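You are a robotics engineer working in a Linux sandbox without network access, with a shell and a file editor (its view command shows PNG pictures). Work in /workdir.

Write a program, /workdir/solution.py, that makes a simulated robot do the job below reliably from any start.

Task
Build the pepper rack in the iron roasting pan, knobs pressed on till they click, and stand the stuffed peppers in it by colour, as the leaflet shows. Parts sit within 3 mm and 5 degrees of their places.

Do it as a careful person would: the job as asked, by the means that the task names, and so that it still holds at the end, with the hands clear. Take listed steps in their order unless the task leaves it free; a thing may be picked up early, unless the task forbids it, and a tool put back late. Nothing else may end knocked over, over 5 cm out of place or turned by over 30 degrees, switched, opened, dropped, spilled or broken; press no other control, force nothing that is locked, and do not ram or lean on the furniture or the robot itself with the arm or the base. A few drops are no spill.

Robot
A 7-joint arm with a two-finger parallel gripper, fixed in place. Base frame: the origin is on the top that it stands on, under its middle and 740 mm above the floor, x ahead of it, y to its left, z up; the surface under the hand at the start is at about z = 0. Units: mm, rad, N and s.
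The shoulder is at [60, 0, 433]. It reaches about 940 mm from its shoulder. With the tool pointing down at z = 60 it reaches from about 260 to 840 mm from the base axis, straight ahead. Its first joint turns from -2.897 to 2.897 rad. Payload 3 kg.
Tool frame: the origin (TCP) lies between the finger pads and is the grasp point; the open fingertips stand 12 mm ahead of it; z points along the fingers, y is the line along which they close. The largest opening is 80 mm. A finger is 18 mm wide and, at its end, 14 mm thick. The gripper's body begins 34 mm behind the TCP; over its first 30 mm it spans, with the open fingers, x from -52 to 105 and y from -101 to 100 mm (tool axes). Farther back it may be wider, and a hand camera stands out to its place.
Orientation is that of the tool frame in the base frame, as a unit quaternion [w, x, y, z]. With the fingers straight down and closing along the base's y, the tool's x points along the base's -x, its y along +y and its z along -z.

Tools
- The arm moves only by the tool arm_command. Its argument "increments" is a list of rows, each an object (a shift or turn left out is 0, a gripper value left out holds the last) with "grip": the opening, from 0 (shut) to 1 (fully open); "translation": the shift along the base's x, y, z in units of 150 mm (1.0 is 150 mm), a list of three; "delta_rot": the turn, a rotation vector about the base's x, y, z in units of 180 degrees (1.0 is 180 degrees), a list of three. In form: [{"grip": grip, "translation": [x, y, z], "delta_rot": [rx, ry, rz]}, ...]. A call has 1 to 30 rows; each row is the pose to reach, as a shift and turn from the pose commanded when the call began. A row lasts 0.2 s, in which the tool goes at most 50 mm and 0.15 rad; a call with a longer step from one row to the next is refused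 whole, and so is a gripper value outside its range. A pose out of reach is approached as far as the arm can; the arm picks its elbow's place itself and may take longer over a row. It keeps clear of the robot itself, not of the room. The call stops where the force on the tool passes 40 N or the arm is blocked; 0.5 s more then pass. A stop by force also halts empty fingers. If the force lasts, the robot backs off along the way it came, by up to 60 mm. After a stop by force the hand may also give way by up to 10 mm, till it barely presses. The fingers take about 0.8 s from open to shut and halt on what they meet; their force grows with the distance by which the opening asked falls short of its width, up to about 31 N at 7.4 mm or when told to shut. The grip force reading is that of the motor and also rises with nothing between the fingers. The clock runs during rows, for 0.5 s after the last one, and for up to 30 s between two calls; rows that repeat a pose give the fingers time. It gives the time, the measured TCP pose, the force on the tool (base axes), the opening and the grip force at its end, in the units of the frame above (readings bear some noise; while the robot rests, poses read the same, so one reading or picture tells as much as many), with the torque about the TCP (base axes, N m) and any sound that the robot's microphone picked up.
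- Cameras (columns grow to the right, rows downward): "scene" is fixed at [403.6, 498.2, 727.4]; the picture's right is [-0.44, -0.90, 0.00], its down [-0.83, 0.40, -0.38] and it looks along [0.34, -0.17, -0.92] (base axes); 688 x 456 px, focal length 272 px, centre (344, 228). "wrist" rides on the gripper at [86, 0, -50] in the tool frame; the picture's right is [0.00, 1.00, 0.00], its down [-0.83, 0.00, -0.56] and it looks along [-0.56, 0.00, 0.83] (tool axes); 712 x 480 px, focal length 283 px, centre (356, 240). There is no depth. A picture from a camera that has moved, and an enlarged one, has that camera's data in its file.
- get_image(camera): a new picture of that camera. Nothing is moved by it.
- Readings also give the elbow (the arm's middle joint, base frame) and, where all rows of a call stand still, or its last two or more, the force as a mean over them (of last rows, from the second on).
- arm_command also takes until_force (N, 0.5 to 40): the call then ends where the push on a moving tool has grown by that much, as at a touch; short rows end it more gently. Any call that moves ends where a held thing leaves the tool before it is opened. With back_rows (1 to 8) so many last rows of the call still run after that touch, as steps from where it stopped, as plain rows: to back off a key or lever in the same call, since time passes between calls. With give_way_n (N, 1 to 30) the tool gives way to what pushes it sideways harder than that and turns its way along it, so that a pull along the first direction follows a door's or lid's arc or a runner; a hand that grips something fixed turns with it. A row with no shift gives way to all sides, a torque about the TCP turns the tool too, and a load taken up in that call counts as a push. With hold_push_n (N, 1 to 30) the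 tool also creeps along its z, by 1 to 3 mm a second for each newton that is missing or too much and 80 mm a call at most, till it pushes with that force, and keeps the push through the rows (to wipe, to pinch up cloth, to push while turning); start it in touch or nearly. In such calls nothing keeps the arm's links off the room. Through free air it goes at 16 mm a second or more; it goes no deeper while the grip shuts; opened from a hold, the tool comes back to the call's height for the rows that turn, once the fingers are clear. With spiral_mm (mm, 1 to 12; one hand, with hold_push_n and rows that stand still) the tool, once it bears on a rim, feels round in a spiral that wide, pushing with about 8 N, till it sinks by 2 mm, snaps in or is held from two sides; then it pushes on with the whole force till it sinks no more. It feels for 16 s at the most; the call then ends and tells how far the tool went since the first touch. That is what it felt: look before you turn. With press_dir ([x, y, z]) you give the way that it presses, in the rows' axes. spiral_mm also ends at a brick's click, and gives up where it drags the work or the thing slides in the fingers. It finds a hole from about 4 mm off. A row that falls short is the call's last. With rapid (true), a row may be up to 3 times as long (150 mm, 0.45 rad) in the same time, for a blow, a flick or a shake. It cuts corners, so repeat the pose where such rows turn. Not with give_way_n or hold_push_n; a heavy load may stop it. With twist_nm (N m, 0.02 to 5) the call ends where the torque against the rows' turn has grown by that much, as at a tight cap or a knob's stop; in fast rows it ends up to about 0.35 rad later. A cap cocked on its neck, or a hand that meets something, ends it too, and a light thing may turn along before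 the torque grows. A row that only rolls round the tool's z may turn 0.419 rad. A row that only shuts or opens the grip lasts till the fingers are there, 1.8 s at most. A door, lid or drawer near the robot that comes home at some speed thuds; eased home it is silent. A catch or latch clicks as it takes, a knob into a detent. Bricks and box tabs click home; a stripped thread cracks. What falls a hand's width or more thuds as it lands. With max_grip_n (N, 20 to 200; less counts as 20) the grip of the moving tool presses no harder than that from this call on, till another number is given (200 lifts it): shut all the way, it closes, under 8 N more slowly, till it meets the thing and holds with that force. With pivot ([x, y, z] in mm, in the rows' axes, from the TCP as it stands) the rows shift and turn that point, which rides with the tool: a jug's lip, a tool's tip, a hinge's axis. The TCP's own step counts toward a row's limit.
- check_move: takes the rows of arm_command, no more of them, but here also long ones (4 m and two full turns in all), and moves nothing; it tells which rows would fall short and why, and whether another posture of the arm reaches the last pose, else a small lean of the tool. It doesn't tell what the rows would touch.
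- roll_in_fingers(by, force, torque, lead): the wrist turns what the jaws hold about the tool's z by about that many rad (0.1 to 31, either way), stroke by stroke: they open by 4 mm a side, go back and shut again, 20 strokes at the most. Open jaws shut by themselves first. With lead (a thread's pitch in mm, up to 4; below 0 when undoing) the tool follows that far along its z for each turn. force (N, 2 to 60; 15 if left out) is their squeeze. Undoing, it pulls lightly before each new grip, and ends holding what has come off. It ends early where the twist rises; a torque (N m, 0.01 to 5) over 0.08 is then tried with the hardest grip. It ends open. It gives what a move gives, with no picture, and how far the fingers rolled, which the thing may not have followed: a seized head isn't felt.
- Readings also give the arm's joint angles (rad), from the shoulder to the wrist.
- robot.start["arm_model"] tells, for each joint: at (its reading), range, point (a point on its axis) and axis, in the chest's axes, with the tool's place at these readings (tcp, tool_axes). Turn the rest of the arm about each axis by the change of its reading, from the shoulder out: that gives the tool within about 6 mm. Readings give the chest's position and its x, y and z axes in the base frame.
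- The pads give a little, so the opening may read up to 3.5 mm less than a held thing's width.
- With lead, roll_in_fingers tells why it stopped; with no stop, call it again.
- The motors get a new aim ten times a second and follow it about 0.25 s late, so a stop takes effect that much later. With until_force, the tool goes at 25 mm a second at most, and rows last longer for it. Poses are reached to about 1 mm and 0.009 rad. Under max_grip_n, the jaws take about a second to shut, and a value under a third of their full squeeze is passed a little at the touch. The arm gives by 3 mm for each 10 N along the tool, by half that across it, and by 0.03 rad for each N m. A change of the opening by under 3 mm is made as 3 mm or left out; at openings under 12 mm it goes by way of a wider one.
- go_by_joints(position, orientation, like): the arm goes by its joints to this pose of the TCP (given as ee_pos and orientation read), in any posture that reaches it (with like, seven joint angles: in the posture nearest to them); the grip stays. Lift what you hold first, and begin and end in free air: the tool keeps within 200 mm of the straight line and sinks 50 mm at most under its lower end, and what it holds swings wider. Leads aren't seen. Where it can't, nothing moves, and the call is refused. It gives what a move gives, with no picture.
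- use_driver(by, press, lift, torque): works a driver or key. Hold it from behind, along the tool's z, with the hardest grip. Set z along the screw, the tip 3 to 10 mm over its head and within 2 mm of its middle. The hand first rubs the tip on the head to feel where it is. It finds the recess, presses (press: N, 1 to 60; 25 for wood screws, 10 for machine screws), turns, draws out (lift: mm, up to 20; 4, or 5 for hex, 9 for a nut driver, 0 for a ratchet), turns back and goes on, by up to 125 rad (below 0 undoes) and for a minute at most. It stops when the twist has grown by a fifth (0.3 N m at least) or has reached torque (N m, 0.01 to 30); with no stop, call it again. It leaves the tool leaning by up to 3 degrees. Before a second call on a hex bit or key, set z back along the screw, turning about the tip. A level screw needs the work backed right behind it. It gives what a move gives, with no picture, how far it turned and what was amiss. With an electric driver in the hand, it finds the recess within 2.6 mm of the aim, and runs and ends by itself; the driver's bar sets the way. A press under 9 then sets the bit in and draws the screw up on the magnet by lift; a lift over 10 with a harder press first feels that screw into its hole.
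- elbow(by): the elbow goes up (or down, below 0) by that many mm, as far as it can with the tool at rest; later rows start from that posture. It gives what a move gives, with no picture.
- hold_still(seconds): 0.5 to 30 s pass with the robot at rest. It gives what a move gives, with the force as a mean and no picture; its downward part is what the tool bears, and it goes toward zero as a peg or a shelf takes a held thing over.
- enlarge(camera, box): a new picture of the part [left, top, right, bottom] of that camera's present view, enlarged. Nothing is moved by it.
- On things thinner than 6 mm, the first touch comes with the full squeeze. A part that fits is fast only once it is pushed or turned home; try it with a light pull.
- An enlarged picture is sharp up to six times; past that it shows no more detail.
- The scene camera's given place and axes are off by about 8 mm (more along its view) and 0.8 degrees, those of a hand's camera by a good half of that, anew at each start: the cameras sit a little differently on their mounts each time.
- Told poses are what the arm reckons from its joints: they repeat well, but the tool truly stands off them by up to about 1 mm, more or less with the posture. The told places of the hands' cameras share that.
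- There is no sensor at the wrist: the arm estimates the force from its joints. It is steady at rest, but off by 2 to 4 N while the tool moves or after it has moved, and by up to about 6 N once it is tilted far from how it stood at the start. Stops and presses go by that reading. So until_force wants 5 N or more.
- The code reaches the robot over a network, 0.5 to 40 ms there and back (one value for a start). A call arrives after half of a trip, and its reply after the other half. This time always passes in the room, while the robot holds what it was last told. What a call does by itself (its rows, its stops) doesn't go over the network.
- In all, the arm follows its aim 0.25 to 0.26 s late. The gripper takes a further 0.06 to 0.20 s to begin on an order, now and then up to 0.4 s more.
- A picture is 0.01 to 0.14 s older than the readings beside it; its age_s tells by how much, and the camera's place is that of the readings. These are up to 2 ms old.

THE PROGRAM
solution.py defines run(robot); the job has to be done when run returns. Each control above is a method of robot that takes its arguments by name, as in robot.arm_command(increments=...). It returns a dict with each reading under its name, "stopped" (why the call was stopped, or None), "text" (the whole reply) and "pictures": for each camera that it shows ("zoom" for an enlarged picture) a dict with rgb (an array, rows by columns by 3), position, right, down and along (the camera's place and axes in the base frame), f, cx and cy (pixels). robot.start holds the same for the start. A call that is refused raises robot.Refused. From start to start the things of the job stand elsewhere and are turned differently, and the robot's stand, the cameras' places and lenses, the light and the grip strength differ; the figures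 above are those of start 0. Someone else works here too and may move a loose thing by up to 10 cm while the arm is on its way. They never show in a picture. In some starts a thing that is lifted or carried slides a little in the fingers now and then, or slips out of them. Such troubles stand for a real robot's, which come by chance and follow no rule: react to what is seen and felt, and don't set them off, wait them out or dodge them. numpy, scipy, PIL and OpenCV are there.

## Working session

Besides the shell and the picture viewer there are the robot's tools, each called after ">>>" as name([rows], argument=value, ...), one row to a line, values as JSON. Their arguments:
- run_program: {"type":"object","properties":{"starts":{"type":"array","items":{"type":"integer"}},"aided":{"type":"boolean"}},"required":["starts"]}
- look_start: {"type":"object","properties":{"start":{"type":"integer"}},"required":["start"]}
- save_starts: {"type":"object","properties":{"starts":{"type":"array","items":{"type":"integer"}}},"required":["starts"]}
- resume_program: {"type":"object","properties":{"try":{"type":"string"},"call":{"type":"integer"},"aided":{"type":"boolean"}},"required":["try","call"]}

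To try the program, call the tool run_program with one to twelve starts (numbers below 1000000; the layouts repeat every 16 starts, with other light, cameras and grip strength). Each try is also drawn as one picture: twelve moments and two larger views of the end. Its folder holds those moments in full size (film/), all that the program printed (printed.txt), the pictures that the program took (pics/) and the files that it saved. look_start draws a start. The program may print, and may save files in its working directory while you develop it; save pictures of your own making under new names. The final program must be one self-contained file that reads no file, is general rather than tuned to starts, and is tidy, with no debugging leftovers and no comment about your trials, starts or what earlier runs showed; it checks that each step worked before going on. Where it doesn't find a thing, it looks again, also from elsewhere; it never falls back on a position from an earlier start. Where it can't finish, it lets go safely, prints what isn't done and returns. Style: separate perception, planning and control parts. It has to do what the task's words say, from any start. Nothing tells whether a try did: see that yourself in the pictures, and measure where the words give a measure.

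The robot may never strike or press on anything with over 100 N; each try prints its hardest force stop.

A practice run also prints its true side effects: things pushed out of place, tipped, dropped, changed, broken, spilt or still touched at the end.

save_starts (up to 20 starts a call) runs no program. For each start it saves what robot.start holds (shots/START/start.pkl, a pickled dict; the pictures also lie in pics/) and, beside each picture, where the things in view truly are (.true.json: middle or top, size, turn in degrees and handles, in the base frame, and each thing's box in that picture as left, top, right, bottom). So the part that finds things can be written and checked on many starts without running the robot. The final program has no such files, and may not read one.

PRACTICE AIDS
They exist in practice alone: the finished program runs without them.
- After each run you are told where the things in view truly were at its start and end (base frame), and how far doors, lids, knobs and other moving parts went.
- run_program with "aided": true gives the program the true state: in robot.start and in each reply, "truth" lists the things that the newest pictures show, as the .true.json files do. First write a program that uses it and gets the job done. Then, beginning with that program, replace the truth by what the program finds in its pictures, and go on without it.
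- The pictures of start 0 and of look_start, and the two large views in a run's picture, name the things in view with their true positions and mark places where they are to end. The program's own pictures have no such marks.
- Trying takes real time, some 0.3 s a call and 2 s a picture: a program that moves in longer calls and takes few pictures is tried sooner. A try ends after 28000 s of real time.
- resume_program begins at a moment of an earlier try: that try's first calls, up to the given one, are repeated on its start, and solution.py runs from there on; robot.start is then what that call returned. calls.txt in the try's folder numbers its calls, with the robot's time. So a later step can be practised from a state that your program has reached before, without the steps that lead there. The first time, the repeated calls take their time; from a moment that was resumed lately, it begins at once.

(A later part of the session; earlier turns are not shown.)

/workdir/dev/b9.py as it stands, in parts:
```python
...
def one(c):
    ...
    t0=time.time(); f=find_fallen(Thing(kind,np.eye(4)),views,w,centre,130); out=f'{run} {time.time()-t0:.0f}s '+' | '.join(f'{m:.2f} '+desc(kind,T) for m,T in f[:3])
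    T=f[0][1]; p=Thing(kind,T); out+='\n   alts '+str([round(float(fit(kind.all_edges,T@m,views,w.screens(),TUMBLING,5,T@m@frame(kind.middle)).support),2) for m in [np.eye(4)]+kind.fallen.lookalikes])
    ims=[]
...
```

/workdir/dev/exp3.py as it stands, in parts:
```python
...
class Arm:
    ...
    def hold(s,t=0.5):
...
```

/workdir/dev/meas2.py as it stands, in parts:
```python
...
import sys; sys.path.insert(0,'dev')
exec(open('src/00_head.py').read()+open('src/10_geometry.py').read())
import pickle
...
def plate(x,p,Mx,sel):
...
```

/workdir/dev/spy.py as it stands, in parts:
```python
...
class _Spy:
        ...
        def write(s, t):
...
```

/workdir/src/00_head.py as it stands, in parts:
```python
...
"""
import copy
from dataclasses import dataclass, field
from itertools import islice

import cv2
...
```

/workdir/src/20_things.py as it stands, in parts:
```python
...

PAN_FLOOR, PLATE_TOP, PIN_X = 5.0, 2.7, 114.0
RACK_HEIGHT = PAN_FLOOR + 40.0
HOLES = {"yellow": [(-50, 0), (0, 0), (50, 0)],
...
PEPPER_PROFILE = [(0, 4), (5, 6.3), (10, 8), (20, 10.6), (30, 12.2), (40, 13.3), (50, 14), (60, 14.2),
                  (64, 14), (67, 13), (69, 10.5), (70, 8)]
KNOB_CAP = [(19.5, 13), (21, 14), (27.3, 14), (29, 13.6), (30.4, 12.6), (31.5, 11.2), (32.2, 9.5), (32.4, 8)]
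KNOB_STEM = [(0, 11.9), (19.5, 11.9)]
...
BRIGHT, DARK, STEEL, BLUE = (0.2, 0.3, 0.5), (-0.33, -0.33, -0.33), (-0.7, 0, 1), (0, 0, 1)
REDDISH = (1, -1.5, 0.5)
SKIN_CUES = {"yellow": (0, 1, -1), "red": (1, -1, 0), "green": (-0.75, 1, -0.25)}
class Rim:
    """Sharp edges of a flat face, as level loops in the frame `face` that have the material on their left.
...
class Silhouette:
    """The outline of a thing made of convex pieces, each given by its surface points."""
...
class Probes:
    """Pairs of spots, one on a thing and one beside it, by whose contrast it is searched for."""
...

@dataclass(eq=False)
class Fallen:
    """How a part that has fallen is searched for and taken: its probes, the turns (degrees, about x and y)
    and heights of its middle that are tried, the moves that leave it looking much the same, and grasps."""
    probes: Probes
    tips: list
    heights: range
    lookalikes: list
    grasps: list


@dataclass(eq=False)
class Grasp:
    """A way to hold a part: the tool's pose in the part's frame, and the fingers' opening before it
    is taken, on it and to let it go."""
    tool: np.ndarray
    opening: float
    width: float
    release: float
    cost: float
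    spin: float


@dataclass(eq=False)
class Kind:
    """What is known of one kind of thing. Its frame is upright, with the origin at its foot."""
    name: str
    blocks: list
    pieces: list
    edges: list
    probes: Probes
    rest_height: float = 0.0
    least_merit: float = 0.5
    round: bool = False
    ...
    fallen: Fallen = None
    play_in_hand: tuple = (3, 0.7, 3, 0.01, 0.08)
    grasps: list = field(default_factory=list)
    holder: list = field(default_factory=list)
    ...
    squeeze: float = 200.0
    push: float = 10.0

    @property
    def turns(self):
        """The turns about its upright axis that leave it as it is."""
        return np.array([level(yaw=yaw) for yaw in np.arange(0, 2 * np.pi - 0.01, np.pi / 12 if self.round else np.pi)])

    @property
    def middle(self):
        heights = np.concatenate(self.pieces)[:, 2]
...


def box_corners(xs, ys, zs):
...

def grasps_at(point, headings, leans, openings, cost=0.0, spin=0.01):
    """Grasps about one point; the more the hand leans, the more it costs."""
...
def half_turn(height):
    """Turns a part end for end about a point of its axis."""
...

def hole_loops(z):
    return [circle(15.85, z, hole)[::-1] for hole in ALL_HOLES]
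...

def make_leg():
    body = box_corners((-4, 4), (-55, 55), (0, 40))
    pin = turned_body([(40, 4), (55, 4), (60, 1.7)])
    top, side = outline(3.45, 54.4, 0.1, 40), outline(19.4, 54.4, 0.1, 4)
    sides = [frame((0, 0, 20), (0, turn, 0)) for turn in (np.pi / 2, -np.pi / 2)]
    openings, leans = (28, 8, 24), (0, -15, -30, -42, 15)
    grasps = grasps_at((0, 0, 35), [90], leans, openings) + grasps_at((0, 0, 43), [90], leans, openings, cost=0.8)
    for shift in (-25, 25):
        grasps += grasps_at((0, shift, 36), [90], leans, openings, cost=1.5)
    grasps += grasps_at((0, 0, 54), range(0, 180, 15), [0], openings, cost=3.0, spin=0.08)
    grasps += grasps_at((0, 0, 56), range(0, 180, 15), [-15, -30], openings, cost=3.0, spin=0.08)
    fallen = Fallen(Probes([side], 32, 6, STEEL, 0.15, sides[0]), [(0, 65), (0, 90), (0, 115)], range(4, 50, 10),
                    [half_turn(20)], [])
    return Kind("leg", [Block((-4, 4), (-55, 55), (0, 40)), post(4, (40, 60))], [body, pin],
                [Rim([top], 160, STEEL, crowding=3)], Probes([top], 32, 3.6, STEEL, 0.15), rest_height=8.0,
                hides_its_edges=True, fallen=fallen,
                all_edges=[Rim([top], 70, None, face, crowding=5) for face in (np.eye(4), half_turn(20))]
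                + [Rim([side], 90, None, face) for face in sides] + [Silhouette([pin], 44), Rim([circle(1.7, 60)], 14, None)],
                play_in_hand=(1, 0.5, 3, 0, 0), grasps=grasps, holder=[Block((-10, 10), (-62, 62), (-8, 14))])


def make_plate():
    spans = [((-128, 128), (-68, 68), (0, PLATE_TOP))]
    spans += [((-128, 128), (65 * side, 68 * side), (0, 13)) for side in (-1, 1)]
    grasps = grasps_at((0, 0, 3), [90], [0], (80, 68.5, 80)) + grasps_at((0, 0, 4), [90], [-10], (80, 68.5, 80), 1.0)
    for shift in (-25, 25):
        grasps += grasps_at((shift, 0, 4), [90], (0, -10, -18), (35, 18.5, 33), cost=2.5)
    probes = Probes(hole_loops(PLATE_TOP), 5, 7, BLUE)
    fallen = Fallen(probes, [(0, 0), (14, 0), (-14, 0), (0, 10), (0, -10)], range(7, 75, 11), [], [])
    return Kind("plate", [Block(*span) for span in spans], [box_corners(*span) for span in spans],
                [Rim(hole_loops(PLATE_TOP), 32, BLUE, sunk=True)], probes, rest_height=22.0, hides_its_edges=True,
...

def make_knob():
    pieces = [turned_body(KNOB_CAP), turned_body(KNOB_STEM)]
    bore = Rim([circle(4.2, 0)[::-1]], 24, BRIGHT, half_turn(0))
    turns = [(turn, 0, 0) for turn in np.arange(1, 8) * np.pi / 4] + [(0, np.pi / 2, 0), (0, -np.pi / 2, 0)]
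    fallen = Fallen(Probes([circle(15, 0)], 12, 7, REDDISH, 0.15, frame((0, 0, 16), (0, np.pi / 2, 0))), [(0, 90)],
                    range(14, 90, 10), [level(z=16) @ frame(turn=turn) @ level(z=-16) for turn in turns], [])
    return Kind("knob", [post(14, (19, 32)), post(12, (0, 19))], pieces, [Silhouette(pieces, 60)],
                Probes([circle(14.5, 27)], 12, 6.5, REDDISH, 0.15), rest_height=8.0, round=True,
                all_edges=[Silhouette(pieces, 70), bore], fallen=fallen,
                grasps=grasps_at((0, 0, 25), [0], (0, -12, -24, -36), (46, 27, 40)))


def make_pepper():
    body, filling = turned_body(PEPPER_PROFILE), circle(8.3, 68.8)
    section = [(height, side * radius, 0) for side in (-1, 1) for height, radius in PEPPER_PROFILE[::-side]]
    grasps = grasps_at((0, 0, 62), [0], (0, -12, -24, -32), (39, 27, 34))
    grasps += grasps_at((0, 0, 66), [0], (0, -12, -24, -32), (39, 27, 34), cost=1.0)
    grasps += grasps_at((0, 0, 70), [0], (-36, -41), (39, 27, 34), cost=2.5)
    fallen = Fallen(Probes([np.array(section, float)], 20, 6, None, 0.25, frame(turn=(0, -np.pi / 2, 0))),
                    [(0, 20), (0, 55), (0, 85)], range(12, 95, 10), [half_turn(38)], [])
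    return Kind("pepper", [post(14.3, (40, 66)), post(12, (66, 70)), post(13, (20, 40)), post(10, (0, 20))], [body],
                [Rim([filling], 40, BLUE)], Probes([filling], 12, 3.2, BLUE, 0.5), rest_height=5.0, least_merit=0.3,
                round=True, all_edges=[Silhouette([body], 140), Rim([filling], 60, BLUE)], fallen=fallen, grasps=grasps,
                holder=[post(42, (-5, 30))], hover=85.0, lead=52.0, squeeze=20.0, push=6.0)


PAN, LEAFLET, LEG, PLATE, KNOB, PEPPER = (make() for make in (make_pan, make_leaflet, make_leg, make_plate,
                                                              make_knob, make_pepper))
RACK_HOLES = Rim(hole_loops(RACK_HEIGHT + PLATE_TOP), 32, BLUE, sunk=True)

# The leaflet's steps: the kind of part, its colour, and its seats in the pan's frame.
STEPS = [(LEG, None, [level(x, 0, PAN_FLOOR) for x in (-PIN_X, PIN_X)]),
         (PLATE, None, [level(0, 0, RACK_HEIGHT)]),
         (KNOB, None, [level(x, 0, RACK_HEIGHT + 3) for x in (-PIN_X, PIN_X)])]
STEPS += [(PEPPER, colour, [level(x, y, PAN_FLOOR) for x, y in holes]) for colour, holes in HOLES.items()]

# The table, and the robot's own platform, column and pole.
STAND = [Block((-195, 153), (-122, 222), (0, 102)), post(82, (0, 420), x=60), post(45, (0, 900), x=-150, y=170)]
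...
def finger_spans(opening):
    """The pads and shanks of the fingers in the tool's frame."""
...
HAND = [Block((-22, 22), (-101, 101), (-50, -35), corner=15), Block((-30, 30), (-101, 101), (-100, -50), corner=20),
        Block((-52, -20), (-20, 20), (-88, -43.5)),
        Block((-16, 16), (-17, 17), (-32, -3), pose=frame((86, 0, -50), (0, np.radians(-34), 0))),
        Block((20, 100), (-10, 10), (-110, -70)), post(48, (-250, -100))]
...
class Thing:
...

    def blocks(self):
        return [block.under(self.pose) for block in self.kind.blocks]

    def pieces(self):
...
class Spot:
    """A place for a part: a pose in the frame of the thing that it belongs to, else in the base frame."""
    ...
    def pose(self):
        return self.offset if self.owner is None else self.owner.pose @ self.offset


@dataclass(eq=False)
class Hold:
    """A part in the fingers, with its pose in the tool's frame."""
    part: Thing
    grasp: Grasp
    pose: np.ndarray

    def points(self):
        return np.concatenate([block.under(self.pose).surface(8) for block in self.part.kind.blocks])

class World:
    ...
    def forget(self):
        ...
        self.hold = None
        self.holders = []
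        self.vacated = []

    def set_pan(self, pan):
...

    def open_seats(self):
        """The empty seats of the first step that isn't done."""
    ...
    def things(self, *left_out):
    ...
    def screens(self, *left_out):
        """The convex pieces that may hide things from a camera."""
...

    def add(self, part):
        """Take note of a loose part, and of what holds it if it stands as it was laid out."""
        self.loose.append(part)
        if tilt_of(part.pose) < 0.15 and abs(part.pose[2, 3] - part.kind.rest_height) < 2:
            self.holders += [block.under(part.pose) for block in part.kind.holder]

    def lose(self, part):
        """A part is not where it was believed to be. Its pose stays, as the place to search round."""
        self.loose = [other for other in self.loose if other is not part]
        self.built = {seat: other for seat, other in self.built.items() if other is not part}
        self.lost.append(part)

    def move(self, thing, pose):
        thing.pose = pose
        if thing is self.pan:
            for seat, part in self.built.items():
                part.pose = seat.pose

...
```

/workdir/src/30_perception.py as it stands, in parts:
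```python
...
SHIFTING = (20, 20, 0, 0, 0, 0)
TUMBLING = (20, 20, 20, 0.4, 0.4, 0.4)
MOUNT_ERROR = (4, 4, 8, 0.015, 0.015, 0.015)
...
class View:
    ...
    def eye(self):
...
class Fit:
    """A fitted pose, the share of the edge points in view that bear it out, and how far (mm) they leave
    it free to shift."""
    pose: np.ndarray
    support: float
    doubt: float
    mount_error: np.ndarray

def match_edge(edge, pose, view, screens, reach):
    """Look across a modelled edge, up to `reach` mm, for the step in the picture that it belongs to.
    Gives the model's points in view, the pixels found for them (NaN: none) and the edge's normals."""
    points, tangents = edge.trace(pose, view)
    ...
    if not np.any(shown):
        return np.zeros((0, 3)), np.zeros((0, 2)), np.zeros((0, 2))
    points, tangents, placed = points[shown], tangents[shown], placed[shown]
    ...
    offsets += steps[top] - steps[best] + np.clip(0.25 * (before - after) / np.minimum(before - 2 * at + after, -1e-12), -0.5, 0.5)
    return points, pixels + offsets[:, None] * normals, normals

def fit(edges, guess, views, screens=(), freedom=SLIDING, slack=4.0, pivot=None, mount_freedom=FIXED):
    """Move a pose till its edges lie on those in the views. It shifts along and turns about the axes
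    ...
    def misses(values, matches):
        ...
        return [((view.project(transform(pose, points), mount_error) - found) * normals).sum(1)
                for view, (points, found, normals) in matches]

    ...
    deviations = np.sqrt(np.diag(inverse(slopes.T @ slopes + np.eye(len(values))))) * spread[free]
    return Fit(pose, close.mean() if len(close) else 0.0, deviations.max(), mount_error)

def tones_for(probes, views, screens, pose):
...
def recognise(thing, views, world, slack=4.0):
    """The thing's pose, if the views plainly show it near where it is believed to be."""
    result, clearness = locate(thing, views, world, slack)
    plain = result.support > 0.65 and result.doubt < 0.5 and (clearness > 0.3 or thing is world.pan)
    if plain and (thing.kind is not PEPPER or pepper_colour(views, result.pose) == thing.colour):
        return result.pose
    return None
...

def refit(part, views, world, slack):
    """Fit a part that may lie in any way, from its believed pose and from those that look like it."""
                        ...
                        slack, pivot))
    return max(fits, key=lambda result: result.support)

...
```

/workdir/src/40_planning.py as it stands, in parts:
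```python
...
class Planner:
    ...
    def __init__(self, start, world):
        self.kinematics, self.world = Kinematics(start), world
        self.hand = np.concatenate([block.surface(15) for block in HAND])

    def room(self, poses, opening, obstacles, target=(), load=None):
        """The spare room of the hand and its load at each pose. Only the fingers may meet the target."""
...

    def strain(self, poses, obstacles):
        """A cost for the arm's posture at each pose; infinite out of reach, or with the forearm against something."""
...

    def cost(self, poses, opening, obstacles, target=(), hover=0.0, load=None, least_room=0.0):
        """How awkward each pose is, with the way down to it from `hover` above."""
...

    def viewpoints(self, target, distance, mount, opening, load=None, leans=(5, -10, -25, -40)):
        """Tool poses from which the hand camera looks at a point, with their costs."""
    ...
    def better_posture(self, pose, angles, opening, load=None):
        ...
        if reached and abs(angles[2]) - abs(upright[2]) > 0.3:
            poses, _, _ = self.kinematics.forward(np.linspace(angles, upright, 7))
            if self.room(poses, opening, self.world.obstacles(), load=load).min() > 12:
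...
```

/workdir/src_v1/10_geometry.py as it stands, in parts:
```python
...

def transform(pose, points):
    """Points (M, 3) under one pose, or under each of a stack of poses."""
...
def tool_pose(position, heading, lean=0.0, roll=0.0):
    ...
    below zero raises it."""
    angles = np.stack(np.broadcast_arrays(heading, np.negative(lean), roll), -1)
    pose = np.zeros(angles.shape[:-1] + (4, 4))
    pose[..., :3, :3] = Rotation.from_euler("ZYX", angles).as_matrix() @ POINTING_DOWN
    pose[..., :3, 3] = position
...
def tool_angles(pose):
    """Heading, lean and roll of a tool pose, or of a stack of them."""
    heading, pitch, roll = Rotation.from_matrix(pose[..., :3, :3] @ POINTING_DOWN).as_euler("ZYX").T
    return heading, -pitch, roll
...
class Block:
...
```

View /workdir/m0.png

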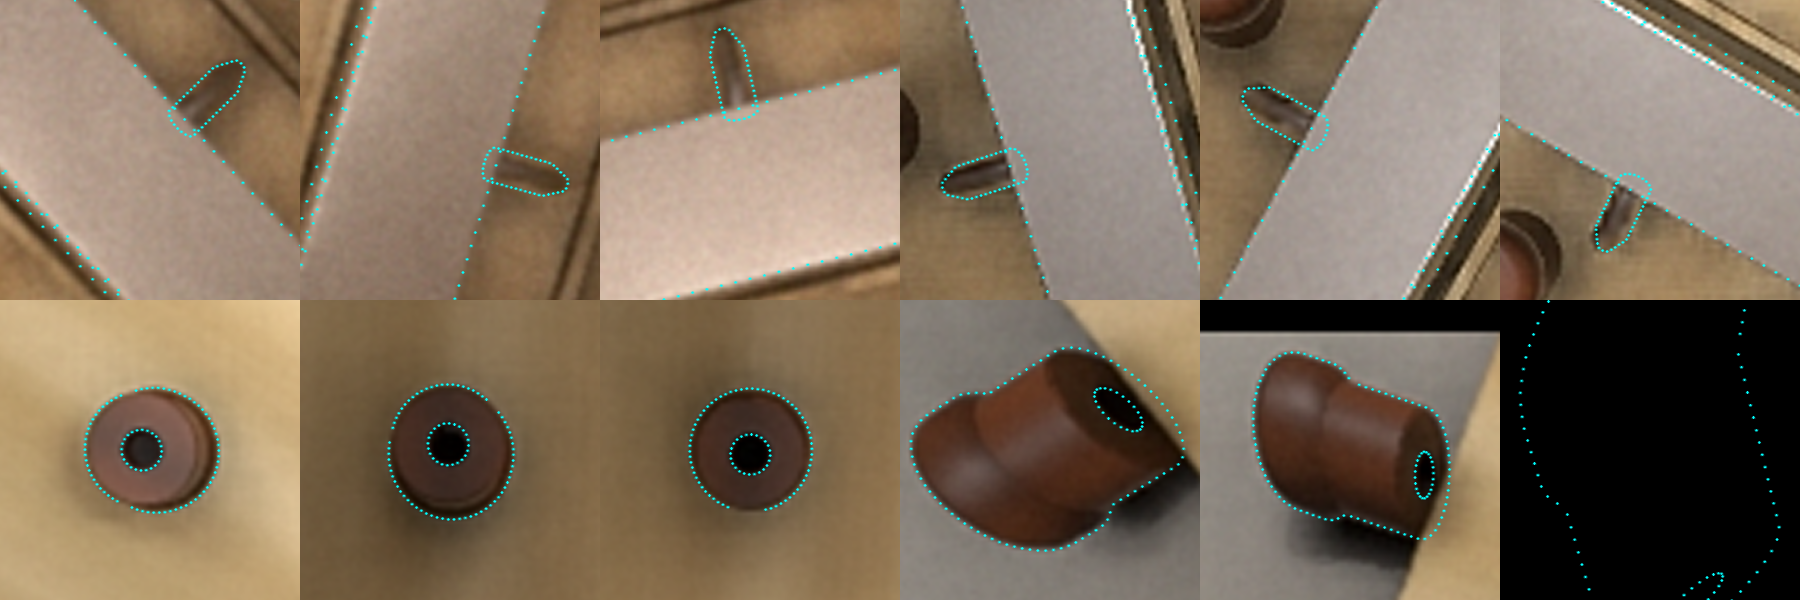

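```bash
cd /workdir; python - <<'EOF'
p='src/30_perception.py'; s=open(p).read()
s=s.replace('''    """A fitted pose, the share of the edge points in view that bear it out, and how far (mm) they leave
    it free to shift."""
    pose: np.ndarray
    support: float
    doubt: float
''','''    """A fitted pose, the share of the edge points in view that bear it out, the count of those that do so
    strongly less a share of the others, and how far (mm) they leave it free to shift."""
    pose: np.ndarray
    support: float
    evidence: float
    doubt: float
''')
s=s.replace('''    Gives the model's points in view, the pixels found for them (NaN: none) and the edge's normals."""''','''    Gives the model's points in view, the pixels found for them (NaN: none), the edge's normals and the
    strengths of the steps."""''')
s=s.replace("return np.zeros((0, 3)), np.zeros((0, 2)), np.zeros((0, 2))","return np.zeros((0, 3)), np.zeros((0, 2)), np.zeros((0, 2)), np.zeros(0)")
s=s.replace("return points, pixels + offsets[:, None] * normals, normals","return points, pixels + offsets[:, None] * normals, normals, merit.max(1)")
s=s.replace("for view, (points, found, normals) in matches]","for view, (points, found, normals, _) in matches]")
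s=s.replace('''    return Fit(pose, close.mean() if len(close) else 0.0, deviations.max(), mount_error)''','''    strengths = np.concatenate([match[-1] for _, match in matches])
    evidence = (close * np.minimum(1, strengths / 0.06) - 0.3).sum()
    return Fit(pose, close.mean() if len(close) else 0.0, evidence, deviations.max(), mount_error)''')
s=s.replace("return max(fits, key=lambda result: result.support)","return max(fits, key=lambda result: result.evidence)")
open(p,'w').write(s)
p='dev/b9.py'; s=open(p).read()
s=s.replace("TUMBLING,5,T@m@frame(kind.middle)).support),2)","TUMBLING,5,T@m@frame(kind.middle)).evidence))")
s=s.replace("    ims=[]\n","""    for m in [np.eye(4),half_turn(20 if kind is LEG else 16)]:
        P=fit(kind.all_edges,T@m,views,w.screens(),TUMBLING,5,T@m@frame(kind.middle)).pose; out+='\\n     '
        for e in kind.all_edges:
            st=np.concatenate([match_edge(e,P,v,w.screens(),1)[3] for v in views]); out+=f' {len(st)}:{np.percentile(st,[25,50,75]).round(3).tolist() if len(st) else ""}'
    ims=[]
""",1)
open(p,'w').write(s)
EOF
time OMP_NUM_THREADS=1 python dev/b9.py | cut -c1-250
```

```text
017_start1 4s 0.67 [  84.  -250.    17.1] ax[ 0.69  0.67 -0.29] tilt 107 | 0.38 [ 135.4 -193.1   35.9] ax[-0.72 -0.69 -0.  ] tilt 90 | 0.32 [  73.4 -260.5   26.7] ax[-0.57 -0.56  0.61] tilt 53
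   alts [135, 98]
      0: 0: 0: 155:[0.121, 0.145, 0.165] 132:[0.024, 0.09, 0.125] 0:
      0: 0: 0: 148:[0.0, 0.012, 0.12] 85:[0.014, 0.02, 0.027] 42:[0.0, 0.015, 0.019]
017_start11 4s 0.67 [ 253.5 -123.    17. ] ax[ 0.01 -0.95 -0.3 ] tilt 108 | 0.49 [ 252.3 -119.8   31.6] ax[ 0.04 -0.91 -0.42] tilt 115 | 0.40 [ 242.  -131.7  -19.6] ax[ 0.   -0.95 -0.3 ] tilt 108
   alts [168, 114]
      0: 42:[0.101, 0.135, 0.156] 0: 174:[0.146, 0.193, 0.243] 132:[0.019, 0.116, 0.201] 0:
      31:[0.038, 0.04, 0.095] 0: 0: 165:[0.017, 0.141, 0.193] 98:[0.0, 0.015, 0.024] 0:
017_start8 6s 0.41 [ 346.6 -152.6   24.6] ax[-0. -0. -1.] tilt 180 | 0.39 [ 346.6 -152.6   24.6] ax[-0. -0. -1.] tilt 180 | 0.39 [ 346.6 -152.6   24.6] ax[-0. -0. -1.] tilt 180
   alts [155, 56, 46, 47, 124, 100, 71, 77, 32, 21]
      148:[0.224, 0.259, 0.284] 72:[0.277, 0.291, 0.31]
      173:[0.195, 0.228, 0.256] 0:
016_start2 6s 0.59 [  39.8 -306.5   15.6] ax[-0.74 -0.67  0.04] tilt 88 | 0.28 [ 109.8 -230.2   40.8] ax[-0.5   0.52 -0.69] tilt 134 | 0.23 [  77.4 -286.1   65.8] ax[ 0.71 -0.27  0.65] tilt 50
   alts [116, 27, 17, 41, 53, 29, 14, 25, 26, 55]
      175:[0.241, 0.288, 0.31] 48:[0.0, 0.129, 0.182]
      181:[0.049, 0.251, 0.289] 0:
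real	0m14.565s
user	0m27.953s
sys	0m0.430s
```

```bash
cd /workdir; cp -r src src_v2; python - <<'EOF'
def edit(p,pairs):
    s=open(p).read()
    for a,b in pairs:
        if isinstance(a,tuple):
            i=s.index(a[0]); j=s.index(a[1],i) if a[1] else len(s); s=s[:i]+b+s[j:]
        else:
            assert s.count(a)==1,(p,a,s.count(a)); s=s.replace(a,b)
    open(p,'w').write(s)
open('dev/ed.py','w').write('''def edit(p,pairs):
    p='/workdir/'+p; s=open(p).read()
    for a,b in pairs:
        if isinstance(a,tuple):
            i=s.index(a[0]); j=s.index(a[1],i) if a[1] else len(s); s=s[:i]+b+s[j:]
        else:
            assert s.count(a)==1,(p,a,s.count(a)); s=s.replace(a,b)
    open(p,'w').write(s)
''')
edit('src/00_head.py',[("import copy\nfrom dataclasses import dataclass, field\nfrom itertools import islice","import copy\nfrom collections import Counter\nfrom dataclasses import dataclass, field\nfrom itertools import chain, islice")])
edit('src/10_geometry.py',[
("np.broadcast_arrays(heading, np.negative(lean), roll)","np.broadcast_arrays(heading, roll, np.negative(lean))"),
('from_euler("ZYX", angles)','from_euler("ZXY", angles)'),
('heading, pitch, roll = Rotation.from_matrix(pose[..., :3, :3] @ POINTING_DOWN).as_euler("ZYX").T','heading, roll, pitch = Rotation.from_matrix(pose[..., :3, :3] @ POINTING_DOWN).as_euler("ZXY").T'),
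('def transform(pose, points):','''def turn_about(height, turn):
    """A turn about a point of the z axis."""
    return frame((0, 0, height), turn) @ level(z=-height)


def transform(pose, points):'''),
])
edit('src/20_things.py',[
(('@dataclass(eq=False)\nclass Fallen','@dataclass(eq=False)\nclass Kind'),'''@dataclass(eq=False)
class Fallen:
    """How a part that has fallen is searched for and taken: its probes, the turns (degrees, about x and y)
    and heights of its middle that are tried, the moves that leave it looking much the same, its grasps,
    and its pose when it lies on a level top with its weight over the origin."""
    probes: Probes
    tips: list
    heights: range
    lookalikes: list
    grasps: list
    lying: np.ndarray = None


@dataclass(eq=False)
class Grasp:
    """A way to hold a part: the tool's pose in the part's frame, and the fingers' opening before it is taken,
    on it and to let it go. `play` is how far it may shift and turn between the pads. To ease the hand's lean,
    it may be let go at a slant and some height, from where it tips into place."""
    tool: np.ndarray
    opening: float
    width: float
    release: float
    cost: float
    play: tuple
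    slant: np.ndarray = None
    lift: float = 0.0

    def placings(self, poses, tool):
        """The poses of the tool, which is at `tool` in the part's frame, that leave the part at these poses."""
        return raised(poses @ (tool if self.slant is None else self.slant @ tool), self.lift)


'''),
("    play_in_hand: tuple = (3, 0.7, 3, 0.01, 0.08)\n",""),
("    push: float = 10.0\n","    push: float = 10.0\n    home_gap: float = 11.0\n"),
(('def grasps_at(','def hole_loops'),'''def grasps_at(point, headings, leans, openings, cost=0.0, play=(3, 0.7, 3, 0.01, 0.08, 0), face=np.eye(4)):
    """Grasps about one point, from above a face; the more the hand leans, the more it costs."""
    return [Grasp(face @ tool_pose(point, np.radians(heading), np.radians(lean)), *openings, cost + abs(lean) / 25, play)
            for heading in headings for lean in leans]


def side_grasps(height, leans, overlap, openings, cost=0.0, slant=0, lift=0.0):
    """Grasps on a point of a part's axis, with the fingertips `overlap` beyond it."""
    return [Grasp(tool_pose((0, 0, height), 0, np.radians(lean)) @ level(z=overlap - 12), *openings,
                  cost + (abs(lean) - slant) / 40, (2, 0.7, 2, 0.02, 0.12, 0.04),
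                  turn_about(17, (0, np.radians(slant) * np.sign(lean), 0)) if slant else None, lift)
            for lean in leans]


def both_ways(angles):
    return [side * angle for side in (-1, 1) for angle in angles]


def end_for_end(height):
    return turn_about(height, (np.pi, 0, 0))


def lying(tilt, balance, height):
    """The pose of a part that is tilted (degrees), with a point of its axis at some height over the origin."""
    return frame((0, 0, height), (0, np.radians(tilt), 0)) @ level(z=-balance)


'''),
(('def make_leg():','def make_plate'),'''def make_leg():
    body = box_corners((-4, 4), (-55, 55), (0, 40))
    pin = turned_body([(40, 4), (55, 4), (60, 1.7)])
    top, side = outline(3.45, 54.4, 0.1, 40), outline(19.4, 54.4, 0.1, 4)
    sides = [frame((0, 0, 20), (0, turn, 0)) for turn in (np.pi / 2, -np.pi / 2)]
    all_edges = [Rim([top], 70, None, face, crowding=5) for face in (np.eye(4), end_for_end(20))]
    all_edges += [Rim([side], 90, None, face) for face in sides] + [Silhouette([pin], 44), Rim([circle(1.7, 60)], 14, None)]

    openings, flat, spinning = (28, 8, 24), (1, 0.5, 3, 0, 0, 0.01), (1, 0.5, 3, 0, 0, 0.08)
    grasps = []
    for point, cost in (((0, 0, 35), 0.0), ((0, 0, 43), 0.8), ((0, -25, 36), 1.5), ((0, 25, 36), 1.5)):
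        grasps += grasps_at(point, [90], (0, -15, -30, -42, 15), openings, cost, flat)
    grasps += grasps_at((0, 0, 54), range(0, 180, 15), [0], openings, 3.0, spinning)
    grasps += grasps_at((0, 0, 56), range(0, 180, 15), [-15, -30], openings, 3.0, spinning)

    rescuing = side_grasps(53, [*range(-98, -49, 8), 42, 50, 58], 7, (18, 8, 18))
    for overlap, cost in ((4, 2.0), (2.5, 5.0)):
        rescuing += side_grasps(51.5, range(-114, -65, 8), overlap, (18, 8, 18), cost)
    for shift in (-22, 22):
        for overlap, cost in ((7, 1.0), (4.5, 2.0)):
            rescuing += grasps_at((0, shift, 16 - overlap), (-90, 90), [0], (49, 40, 49), cost, face=sides[0])
    fallen = Fallen(Probes([side], 32, 6, STEEL, 0.15, sides[0]), [(0, 65), (0, 90), (0, 115)], range(4, 50, 10),
                    [end_for_end(20)], grasps + rescuing, lying(90, 20.5, 4))
    return Kind("leg", [Block((-4, 4), (-55, 55), (0, 40)), post(4, (40, 60))], [body, pin],
                [Rim([top], 160, STEEL, crowding=3)], Probes([top], 32, 3.6, STEEL, 0.15), rest_height=BOARD_TOP,
                hides_its_edges=True, all_edges=all_edges, fallen=fallen, grasps=grasps,
                holder=[Block((-10, 10), (-62, 62), (-BOARD_TOP, HOLDER_HEIGHT))])


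'''),
("PAN_FLOOR, PLATE_TOP, PIN_X = 5.0, 2.7, 114.0\n","PAN_FLOOR, PAN_TOP, PLATE_TOP, PIN_X = 5.0, 20.0, 2.7, 114.0\nBOARD_TOP, HOLDER_HEIGHT = 8.0, 14.0\n"),
('''        grasps += grasps_at((shift, 0, 4), [90], (0, -10, -18), (35, 18.5, 33), cost=2.5)
''','''        grasps += grasps_at((shift, 0, 4), [90], (0, -10, -18), (35, 18.5, 33), cost=2.5)
    for height, cost in ((8, 6.0), (12.2, 8.0)):
        grasps += grasps_at((0, 0, height), [90], [0], (80, 68.5, 80), cost)
'''),
("range(7, 75, 11), [], [])","range(7, 75, 11), [], grasps)"),
(('def make_knob():','PAN, LEAFLET, LEG'),'''def make_knob():
    pieces = [turned_body(KNOB_CAP), turned_body(KNOB_STEM)]
    bore = Rim([circle(4.2, 0)[::-1]], 24, BRIGHT, end_for_end(0))
    grasps = grasps_at((0, 0, 25), [0], (0, -12, -24, -36), (46, 27, 40))
    rescuing = []
    for slant in (0, 20):
        rescuing += side_grasps(24, both_ways(range(36, 110, 12)), 7, (40, 27, 38), slant / 20, slant)
        rescuing += side_grasps(8, both_ways(range(126, 180, 12)), 8, (38, 24, 36), slant / 20, slant)
    turns = [(turn, 0, 0) for turn in np.arange(1, 8) * np.pi / 4] + [(0, np.pi / 2, 0), (0, -np.pi / 2, 0)]
    fallen = Fallen(Probes([circle(15, 0)], 12, 7, REDDISH, 0.15, frame((0, 0, 16), (0, np.pi / 2, 0))), [(0, 90)],
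                    range(14, 90, 10), [turn_about(16, turn) for turn in turns], grasps + rescuing, lying(84, 17, 13.6))
    return Kind("knob", [post(14, (19, 32)), post(12, (0, 19))], pieces, [Silhouette(pieces, 60)],
                Probes([circle(14.5, 27)], 12, 6.5, REDDISH, 0.15), rest_height=BOARD_TOP, round=True,
                all_edges=[Silhouette(pieces, 70), bore], fallen=fallen, grasps=grasps)


def make_pepper():
    body, filling = turned_body(PEPPER_PROFILE), circle(8.3, 68.8)
    section = [(height, side * radius, 0) for side in (-1, 1) for height, radius in PEPPER_PROFILE[::-side]]
    openings = (39, 27, 34)
    grasps = grasps_at((0, 0, 62), [0], (0, -12, -24, -32), openings)
    grasps += grasps_at((0, 0, 66), [0], (0, -12, -24, -32), openings, cost=1.0)
    grasps += grasps_at((0, 0, 70), [0], (-36, -41), openings, cost=2.5)
    rescuing = side_grasps(56, both_ways(range(36, 122, 12)), 7, openings)
    rescuing += side_grasps(56, both_ways(range(48, 110, 12)), 7, openings, 1.5, slant=28, lift=20.0)
    fallen = Fallen(Probes([np.array(section, float)], 20, 6, None, 0.25, frame(turn=(0, -np.pi / 2, 0))),
                    [(0, 20), (0, 55), (0, 85)], range(12, 95, 10), [end_for_end(38)], grasps + rescuing, lying(86, 45, 13.8))
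    return Kind("pepper", [post(14.3, (40, 66)), post(12, (66, 70)), post(13, (20, 40)), post(10, (0, 20))], [body],
                [Rim([filling], 40, BLUE)], Probes([filling], 12, 3.2, BLUE, 0.5), rest_height=5.0, least_merit=0.3,
                round=True, all_edges=[Silhouette([body], 140), Rim([filling], 60, BLUE)], fallen=fallen, grasps=grasps,
                holder=[post(42, (-5, 30))], hover=85.0, lead=52.0, squeeze=20.0, push=6.0, home_gap=22.0)


'''),
("# The table, and the robot's own","# The parts board, seen from under the plate's middle with the legs towards -y.\nBOARD = Block((-140, 140), (-215, 85), (-BOARD_TOP, 0))\n\n# The table, and the robot's own"),
('''    def blocks(self):
        return [block.under(self.pose) for block in self.kind.blocks]
''','''    @property
    def upright(self):
        return tilt_of(self.pose) < 0.01

    def blocks(self):
        return [block.under(self.pose) for block in self.kind.blocks]
'''),
('''        return self.offset if self.owner is None else self.owner.pose @ self.offset
''','''        return self.offset if self.owner is None else self.owner.pose @ self.offset

    @property
    def poses(self):
        return self.pose @ self.kind.turns

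    def bears(self, part, above=4.0):
        """Tells whether a part stands on this spot, or up to some height above it."""
        x, y, z = (part.pose - self.pose)[:3, 3]
        turned = min(norm(turn_between(pose, part.pose)) for pose in self.poses)
        return part.kind is self.kind and np.hypot(x, y) < 3.5 and -4 < z < above and turned < (0.2 if self.kind.round else 0.08)
'''),
("        self.holders = []\n        self.vacated = []\n","        self.board = None\n        self.holders = []\n        self.homes = []\n"),
(('    def open_seats(self):','    def open_seats(self):'),'''    def set_board(self, plate, leg):
        far_side = transform(inverse(plate.pose), leg.middle)[1] > 0
        self.board = level(*plate.pose[:2, 3], BOARD_TOP, yaw_of(plate.pose) + np.pi * far_side)
        self.holders.append(BOARD.under(self.board))

'''),
(('    def add(self, part):','    def lose(self'),'''    def add(self, part):
        """Take note of a part that stands as it was laid out, and of what holds it."""
        self.loose.append(part)
        self.homes.append(Spot(part.kind, part.pose))
        self.holders += [block.under(part.pose) for block in part.kind.holder]

    def regain(self, part, pose):
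        """A lost part has been found. It may stand in a seat, but a knob there has yet to be pressed."""
        self.lost.remove(part)
        part.pose = pose
        for seat in (seat for step in self.steps for seat in step if seat not in self.built):
            if seat.bears(part) and seat.colour == part.colour and part.kind is not KNOB:
                self.built[seat], part.pose = part, seat.pose
                return
        self.loose.append(part)

'''),
])
edit('src/30_perception.py',[
('''    """The thing's pose, if the views plainly show it near where it is believed to be."""
''','''    """The thing's pose, if the views plainly show it near where it is believed to be."""
    if not thing.upright:
        result = fit(thing.kind.all_edges, thing.pose, views, world.screens(thing), NUDGED, slack)
        return result.pose if result.support > 0.5 else None
'''),
("TUMBLING = ","NUDGED = (1, 1, 0, 0, 0, 0.02)\nTUMBLING = "),
(('def refit(',None),'''def tidied(kind, pose):
    """A fitted pose, set upright if it is so within the fit's error. A round part that isn't gets a level y axis."""
    pieces = np.concatenate(kind.pieces) - kind.middle
    yaw = np.arctan2(pose[1, 2], pose[0, 2]) if kind.round else yaw_of(pose)
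    tilt = tilt_of(pose) if tilt_of(pose) * norm(pieces, axis=1).max() > 4 else 0.0
    if tilt and not kind.round:
        return pose
    return level(*transform(pose, kind.middle), yaw) @ frame(turn=(0, tilt, 0)) @ frame(-kind.middle)


def fallen_probes(part):
    probes = copy.copy(part.kind.fallen.probes)
    probes.cue = probes.cue or SKIN_CUES[part.colour]
    return probes


def refit(part, views, world, slack):
    """Fit a part that may lie in any way, from its believed pose and from those that look like it.
    Gives the fit and how clearly (up to 1) the views show the part there."""
    kind, screens = part.kind, world.screens(part)
    freedom = np.multiply(TUMBLING, (1, 1, 1, 1, 1, not kind.round))
    fits = [fit(kind.all_edges, pose, views, screens, freedom, slack, pose @ frame(kind.middle))
            for pose in [part.pose] + [part.pose @ move for move in kind.fallen.lookalikes]]
    result = max(fits, key=lambda result: result.evidence)
    result.pose = tidied(kind, result.pose)
    probes, pose = fallen_probes(part), result.pose
    if kind is KNOB:
        pose = frame(transform(pose, kind.middle), (0, np.pi / 2, 0)) @ frame(-kind.middle)
    elif tilt_of(pose) < 0.3:
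        probes = kind.probes
    return result, contrast(probes, tones_for(probes, views, screens, pose), pose, np.zeros((1, 2)))[0]


def find_fallen(part, views, world, centre, radius, ceiling):
    """The likeliest poses, in order, of a part that may lie in any way within a circle and below a ceiling."""
    kind, screens, probes = part.kind, world.screens(part), fallen_probes(part)
    size = norm(probes.spots[0] - kind.middle, axis=1).max()
    yaws = [0.0] if kind is KNOB else np.arange(0, 2 * np.pi if kind is PEPPER else np.pi, 1.4 * probes.gap / size)
    centres = grid(centre, radius, 0.9 * probes.gap)
    candidates = []
    for tip in kind.fallen.tips:
        for height in kind.fallen.heights:
            stance = frame((0, 0, height), np.radians([*tip, 0])) @ frame(-kind.middle)
            if height < ceiling and transform(stance, np.concatenate(kind.pieces))[:, 2].min() > -8:
                candidates += search(probes, views, screens, stance, centres, yaws, 3)
    rated, tried = [], [other.middle for other in world.things() if other.kind is kind]
    known = len(tried)
    for score, pose in sorted(candidates, key=lambda candidate: -candidate[0]):
        guess = Thing(kind, pose, part.colour)
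        if score > 0.3 and len(tried) < known + 6 and all(norm(guess.middle - other) > 12 for other in tried):
            tried.append(guess.middle)
            result, clearness = refit(guess, views, world, 1.3 * probes.gap)
            rated.append((clearness * result.support, result.pose))
    return [pose for merit, pose in sorted(rated, key=lambda entry: -entry[0]) if merit > 0.2]


def fit_in_hand(hold, view):
    """Fit a held part, which may have slid down between the pads, to a view from the hand."""
    tool = view.carrier
    pivot = level(*tool[:3, 3], tool_angles(tool)[0])
    fits = {drop: fit(hold.part.kind.all_edges, raised(tool @ hold.pose, -drop), [view], (), hold.grasp.play, 3.5, pivot)
            for drop in (0, 4, 8)}
    return fits[max(fits, key=lambda drop: fits[drop].support - 0.01 * drop)]
'''),
])
edit('src/40_planning.py',[
('''        self.hand = np.concatenate([block.surface(15) for block in HAND])
''','''        self.hand = np.concatenate([block.surface(15) for block in HAND])
        self.failures = Counter()
'''),
(('    def room(self','    def strain'),'''    def room(self, poses, opening, obstacles, load=None):
        """The spare room of the hand and its load at each pose."""
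        fingers = np.concatenate([Block(*span).surface(7) for span in finger_spans(opening)])
        hand = transform(poses, self.hand)
        room = np.min([clearance(transform(poses, fingers), obstacles, 21) - 1, clearance(hand, obstacles, 26) - 6,
                       (clearance(hand, STAND, 46) - 6) / 2], axis=0)
        if load is not None:
            room = np.minimum(room, clearance(transform(poses, load), obstacles))
        return room

'''),
(('    def cost(self','    def viewpoints'),'''    def cost(self, poses, opening, obstacles, hover=0.0, load=None, least_room=0.0):
        """How awkward each pose is, with the way down to it from `hover` above."""
        _, _, _, heading, lean, roll = polar(poses).T
        cost = np.where((np.abs(lean) < 1.75) & (np.abs(roll) < 0.6), 0.35 * np.abs(heading) + 2 * np.abs(roll), np.inf)
        fine = np.isfinite(cost)
        if fine.any():
            room = self.room(poses[fine], opening, obstacles, load)
            cost[fine] += np.where(room > least_room, 2.5 * np.maximum(0, 1 - room / 9) ** 2, np.inf)
        for height in {0.0, hover}:
            fine = np.isfinite(cost)
            if fine.any():
                cost[fine] += self.strain(raised(poses[fine], height), obstacles)
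        return cost

    def cheapest(self, part, tools, openings, least_room):
        """Of the tool poses offered for each grasp, the best with its cost; grasps with none are left out."""
        best, obstacles = {}, self.world.obstacles(part)
        for opening in set(openings.values()):
            grasps = [grasp for grasp in tools if openings[grasp] == opening]
            costs = self.cost(np.concatenate([tools[grasp] for grasp in grasps]), opening, obstacles, part.kind.hover,
                              least_room=least_room).reshape(len(grasps), -1)
            best.update({grasp: (tools[grasp][cost.argmin()], cost.min())
                         for grasp, cost in zip(grasps, costs) if np.isfinite(cost.min())})
        return best

    def picks(self, part, pose, grasps):
        """How a part at `pose` can be taken. The fingertips may just touch what a fallen part lies on."""
        found = self.cheapest(part, {grasp: pose @ part.kind.turns @ grasp.tool for grasp in grasps},
                              {grasp: grasp.opening for grasp in grasps}, -1.3)
        return {grasp: (tool, cost + grasp.cost + 2 * self.failures[grasp]) for grasp, (tool, cost) in found.items()}

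    def places(self, part, spot, grasps):
        return self.cheapest(part, {grasp: grasp.placings(spot.poses, grasp.tool) for grasp in grasps},
                             {grasp: grasp.release for grasp in grasps}, -1.3 * (tilt_of(spot.pose) > 1))

    @staticmethod
    def ways(part, picks, spot, places, extra=0.0):
        """The transfers that join these picks and places, best first."""
        return sorted((Transfer(part, spot, grasp, pick, places[grasp][0], cost + places[grasp][1] + extra)
                       for grasp, (pick, cost) in picks.items() if grasp in places), key=lambda way: way.cost)

    def transfers(self, parts, seats):
        """The ways to get one of these like, standing parts on towards its seat, best first. Parts and seats are
        paired so that all can be served, and an awkward seat goes first. A part that can't be taken straight
        to its seat is set down at a station, where it can be taken another way."""
        if not parts:
            return
        grasps = parts[0].kind.grasps
        picks = [self.picks(part, part.pose, grasps) for part in parts]
        places = [self.places(parts[0], seat, grasps) for seat in seats]
        table = [[self.ways(part, pick, seat, place) for seat, place in zip(seats, places)] for part, pick in zip(parts, picks)]
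        costs = np.array([[ways[0].cost if ways else 1000.0 for ways in row] for row in table])
        awkward = [min((grasp.cost + cost for grasp, (_, cost) in place.items()), default=np.inf) for place in places]
        for row, column in sorted(zip(*linear_sum_assignment(costs)), key=lambda pair: -awkward[pair[1]]):
            yield from table[row][column]
            for part, pick in zip(parts, picks):
                for station in self.stations(part):
                    if not station.bears(part) and self.picks(part, station.pose, places[column]):
                        yield from self.ways(part, pick, station, self.places(part, station, pick))

    def rescues(self, part, seats):
        """The ways to stand a fallen part up, best first: at once, or after laying it on a better bed."""
        grasps = part.kind.fallen.grasps
        picks = self.picks(part, part.pose, grasps)
        spots = self.havens(part, seats)
        ways = [way for spot in spots for way in self.ways(part, picks, spot, self.places(part, spot, picks))]
        if not picks or min((way.cost for way in ways), default=np.inf) < 10:
            return sorted(ways, key=lambda way: way.cost)
        places = [self.places(part, spot, grasps) for spot in spots]
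        usable = [grasp for grasp in grasps if any(grasp in place for place in places)]
        for bed in self.beds(part):
            again = self.picks(part, bed.pose, usable)
            onward = [way.cost for spot, place in zip(spots, places) for way in self.ways(part, again, spot, place)]
            if onward:
                ways += self.ways(part, picks, bed, self.places(part, bed, picks), min(onward))
        return sorted(ways, key=lambda way: way.cost)

    def placings(self, hold, spot):
        """The tool poses that put a held part on a spot, best first."""
        poses = hold.grasp.placings(spot.poses, inverse(hold.pose))
        cost = self.cost(poses, hold.grasp.release, self.world.obstacles(), spot.kind.hover, least_room=-3.0)
        return [poses[index] for index in np.argsort(cost) if np.isfinite(cost[index])]

    def vacant(self, part, spots):
        """Those of the spots where nothing else is in the part's way."""
        others = [block for thing in self.world.things(self.world.pan, part) for block in thing.blocks()]
        points = np.concatenate([block.surface(8) for block in part.kind.blocks])
        return [spot for spot in spots if clearance(transform(spot.pose, points)[None], others)[0] > 5]

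    def board_spots(self, kind, stances):
        """Spots on the board, where the plate lay."""
        return [Spot(kind, self.world.board @ level(x, y) @ stance)
                for x, y in ((0, -20), (-40, 15), (40, 15)) for stance in stances]

    def stations(self, part):
        """Free spots where a part can stand for a while."""
        world, kind = self.world, part.kind
        spots = [spot for spot in world.homes if spot.kind is kind]
        if kind is KNOB:
            spots = self.board_spots(kind, [np.eye(4)])
        if kind is LEG:
            on_floor = [(-50, 0), (50, 0)] + [(0, yaw) for yaw in np.radians(range(0, 180, 30))]
            spots = world.steps[0] + [Spot(LEG, level(x, 0, PAN_FLOOR, yaw), world.pan) for x, yaw in on_floor] + spots
        return self.vacant(part, spots)

    def havens(self, part, seats):
        """The spots where a fallen part can be stood up. A knob is pressed on only from a grasp of its own."""
        return list(dict.fromkeys(seats * (part.kind is not KNOB) + self.stations(part)))

    def beds(self, part):
        """Free spots where a part can be laid. A leg that lies on a slot or a holder has its pin in the open."""
        world, kind = self.world, part.kind
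        if kind.fallen.lying is None:
            return []
        stances = [level(yaw=yaw) @ kind.fallen.lying for yaw in np.radians(range(0, 360, 30))]
        if kind.round:
            return self.vacant(part, self.board_spots(kind, stances))
        tops = [(level(x, 0, z), world.pan) for x, z in ((-PIN_X, PAN_TOP), (PIN_X, PAN_TOP), (0, PAN_FLOOR))]
        tops += [(raised(spot.pose, HOLDER_HEIGHT), None) for spot in world.homes if spot.kind is LEG]
        return self.vacant(part, [Spot(LEG, top @ stance, owner) for top, owner in tops for stance in stances])

'''),
("poses, _, _ = self.kinematics.forward(np.linspace","poses, _, _ = self.kinematics.forward(np.linspace"),
])
EOF
grep -n "half_turn\|vacated\|\.spin\|play_in_hand" src/*.py
```

```text
src/60_job.py:222:        world.vacated.append(Spot(part.kind, part.pose))
```

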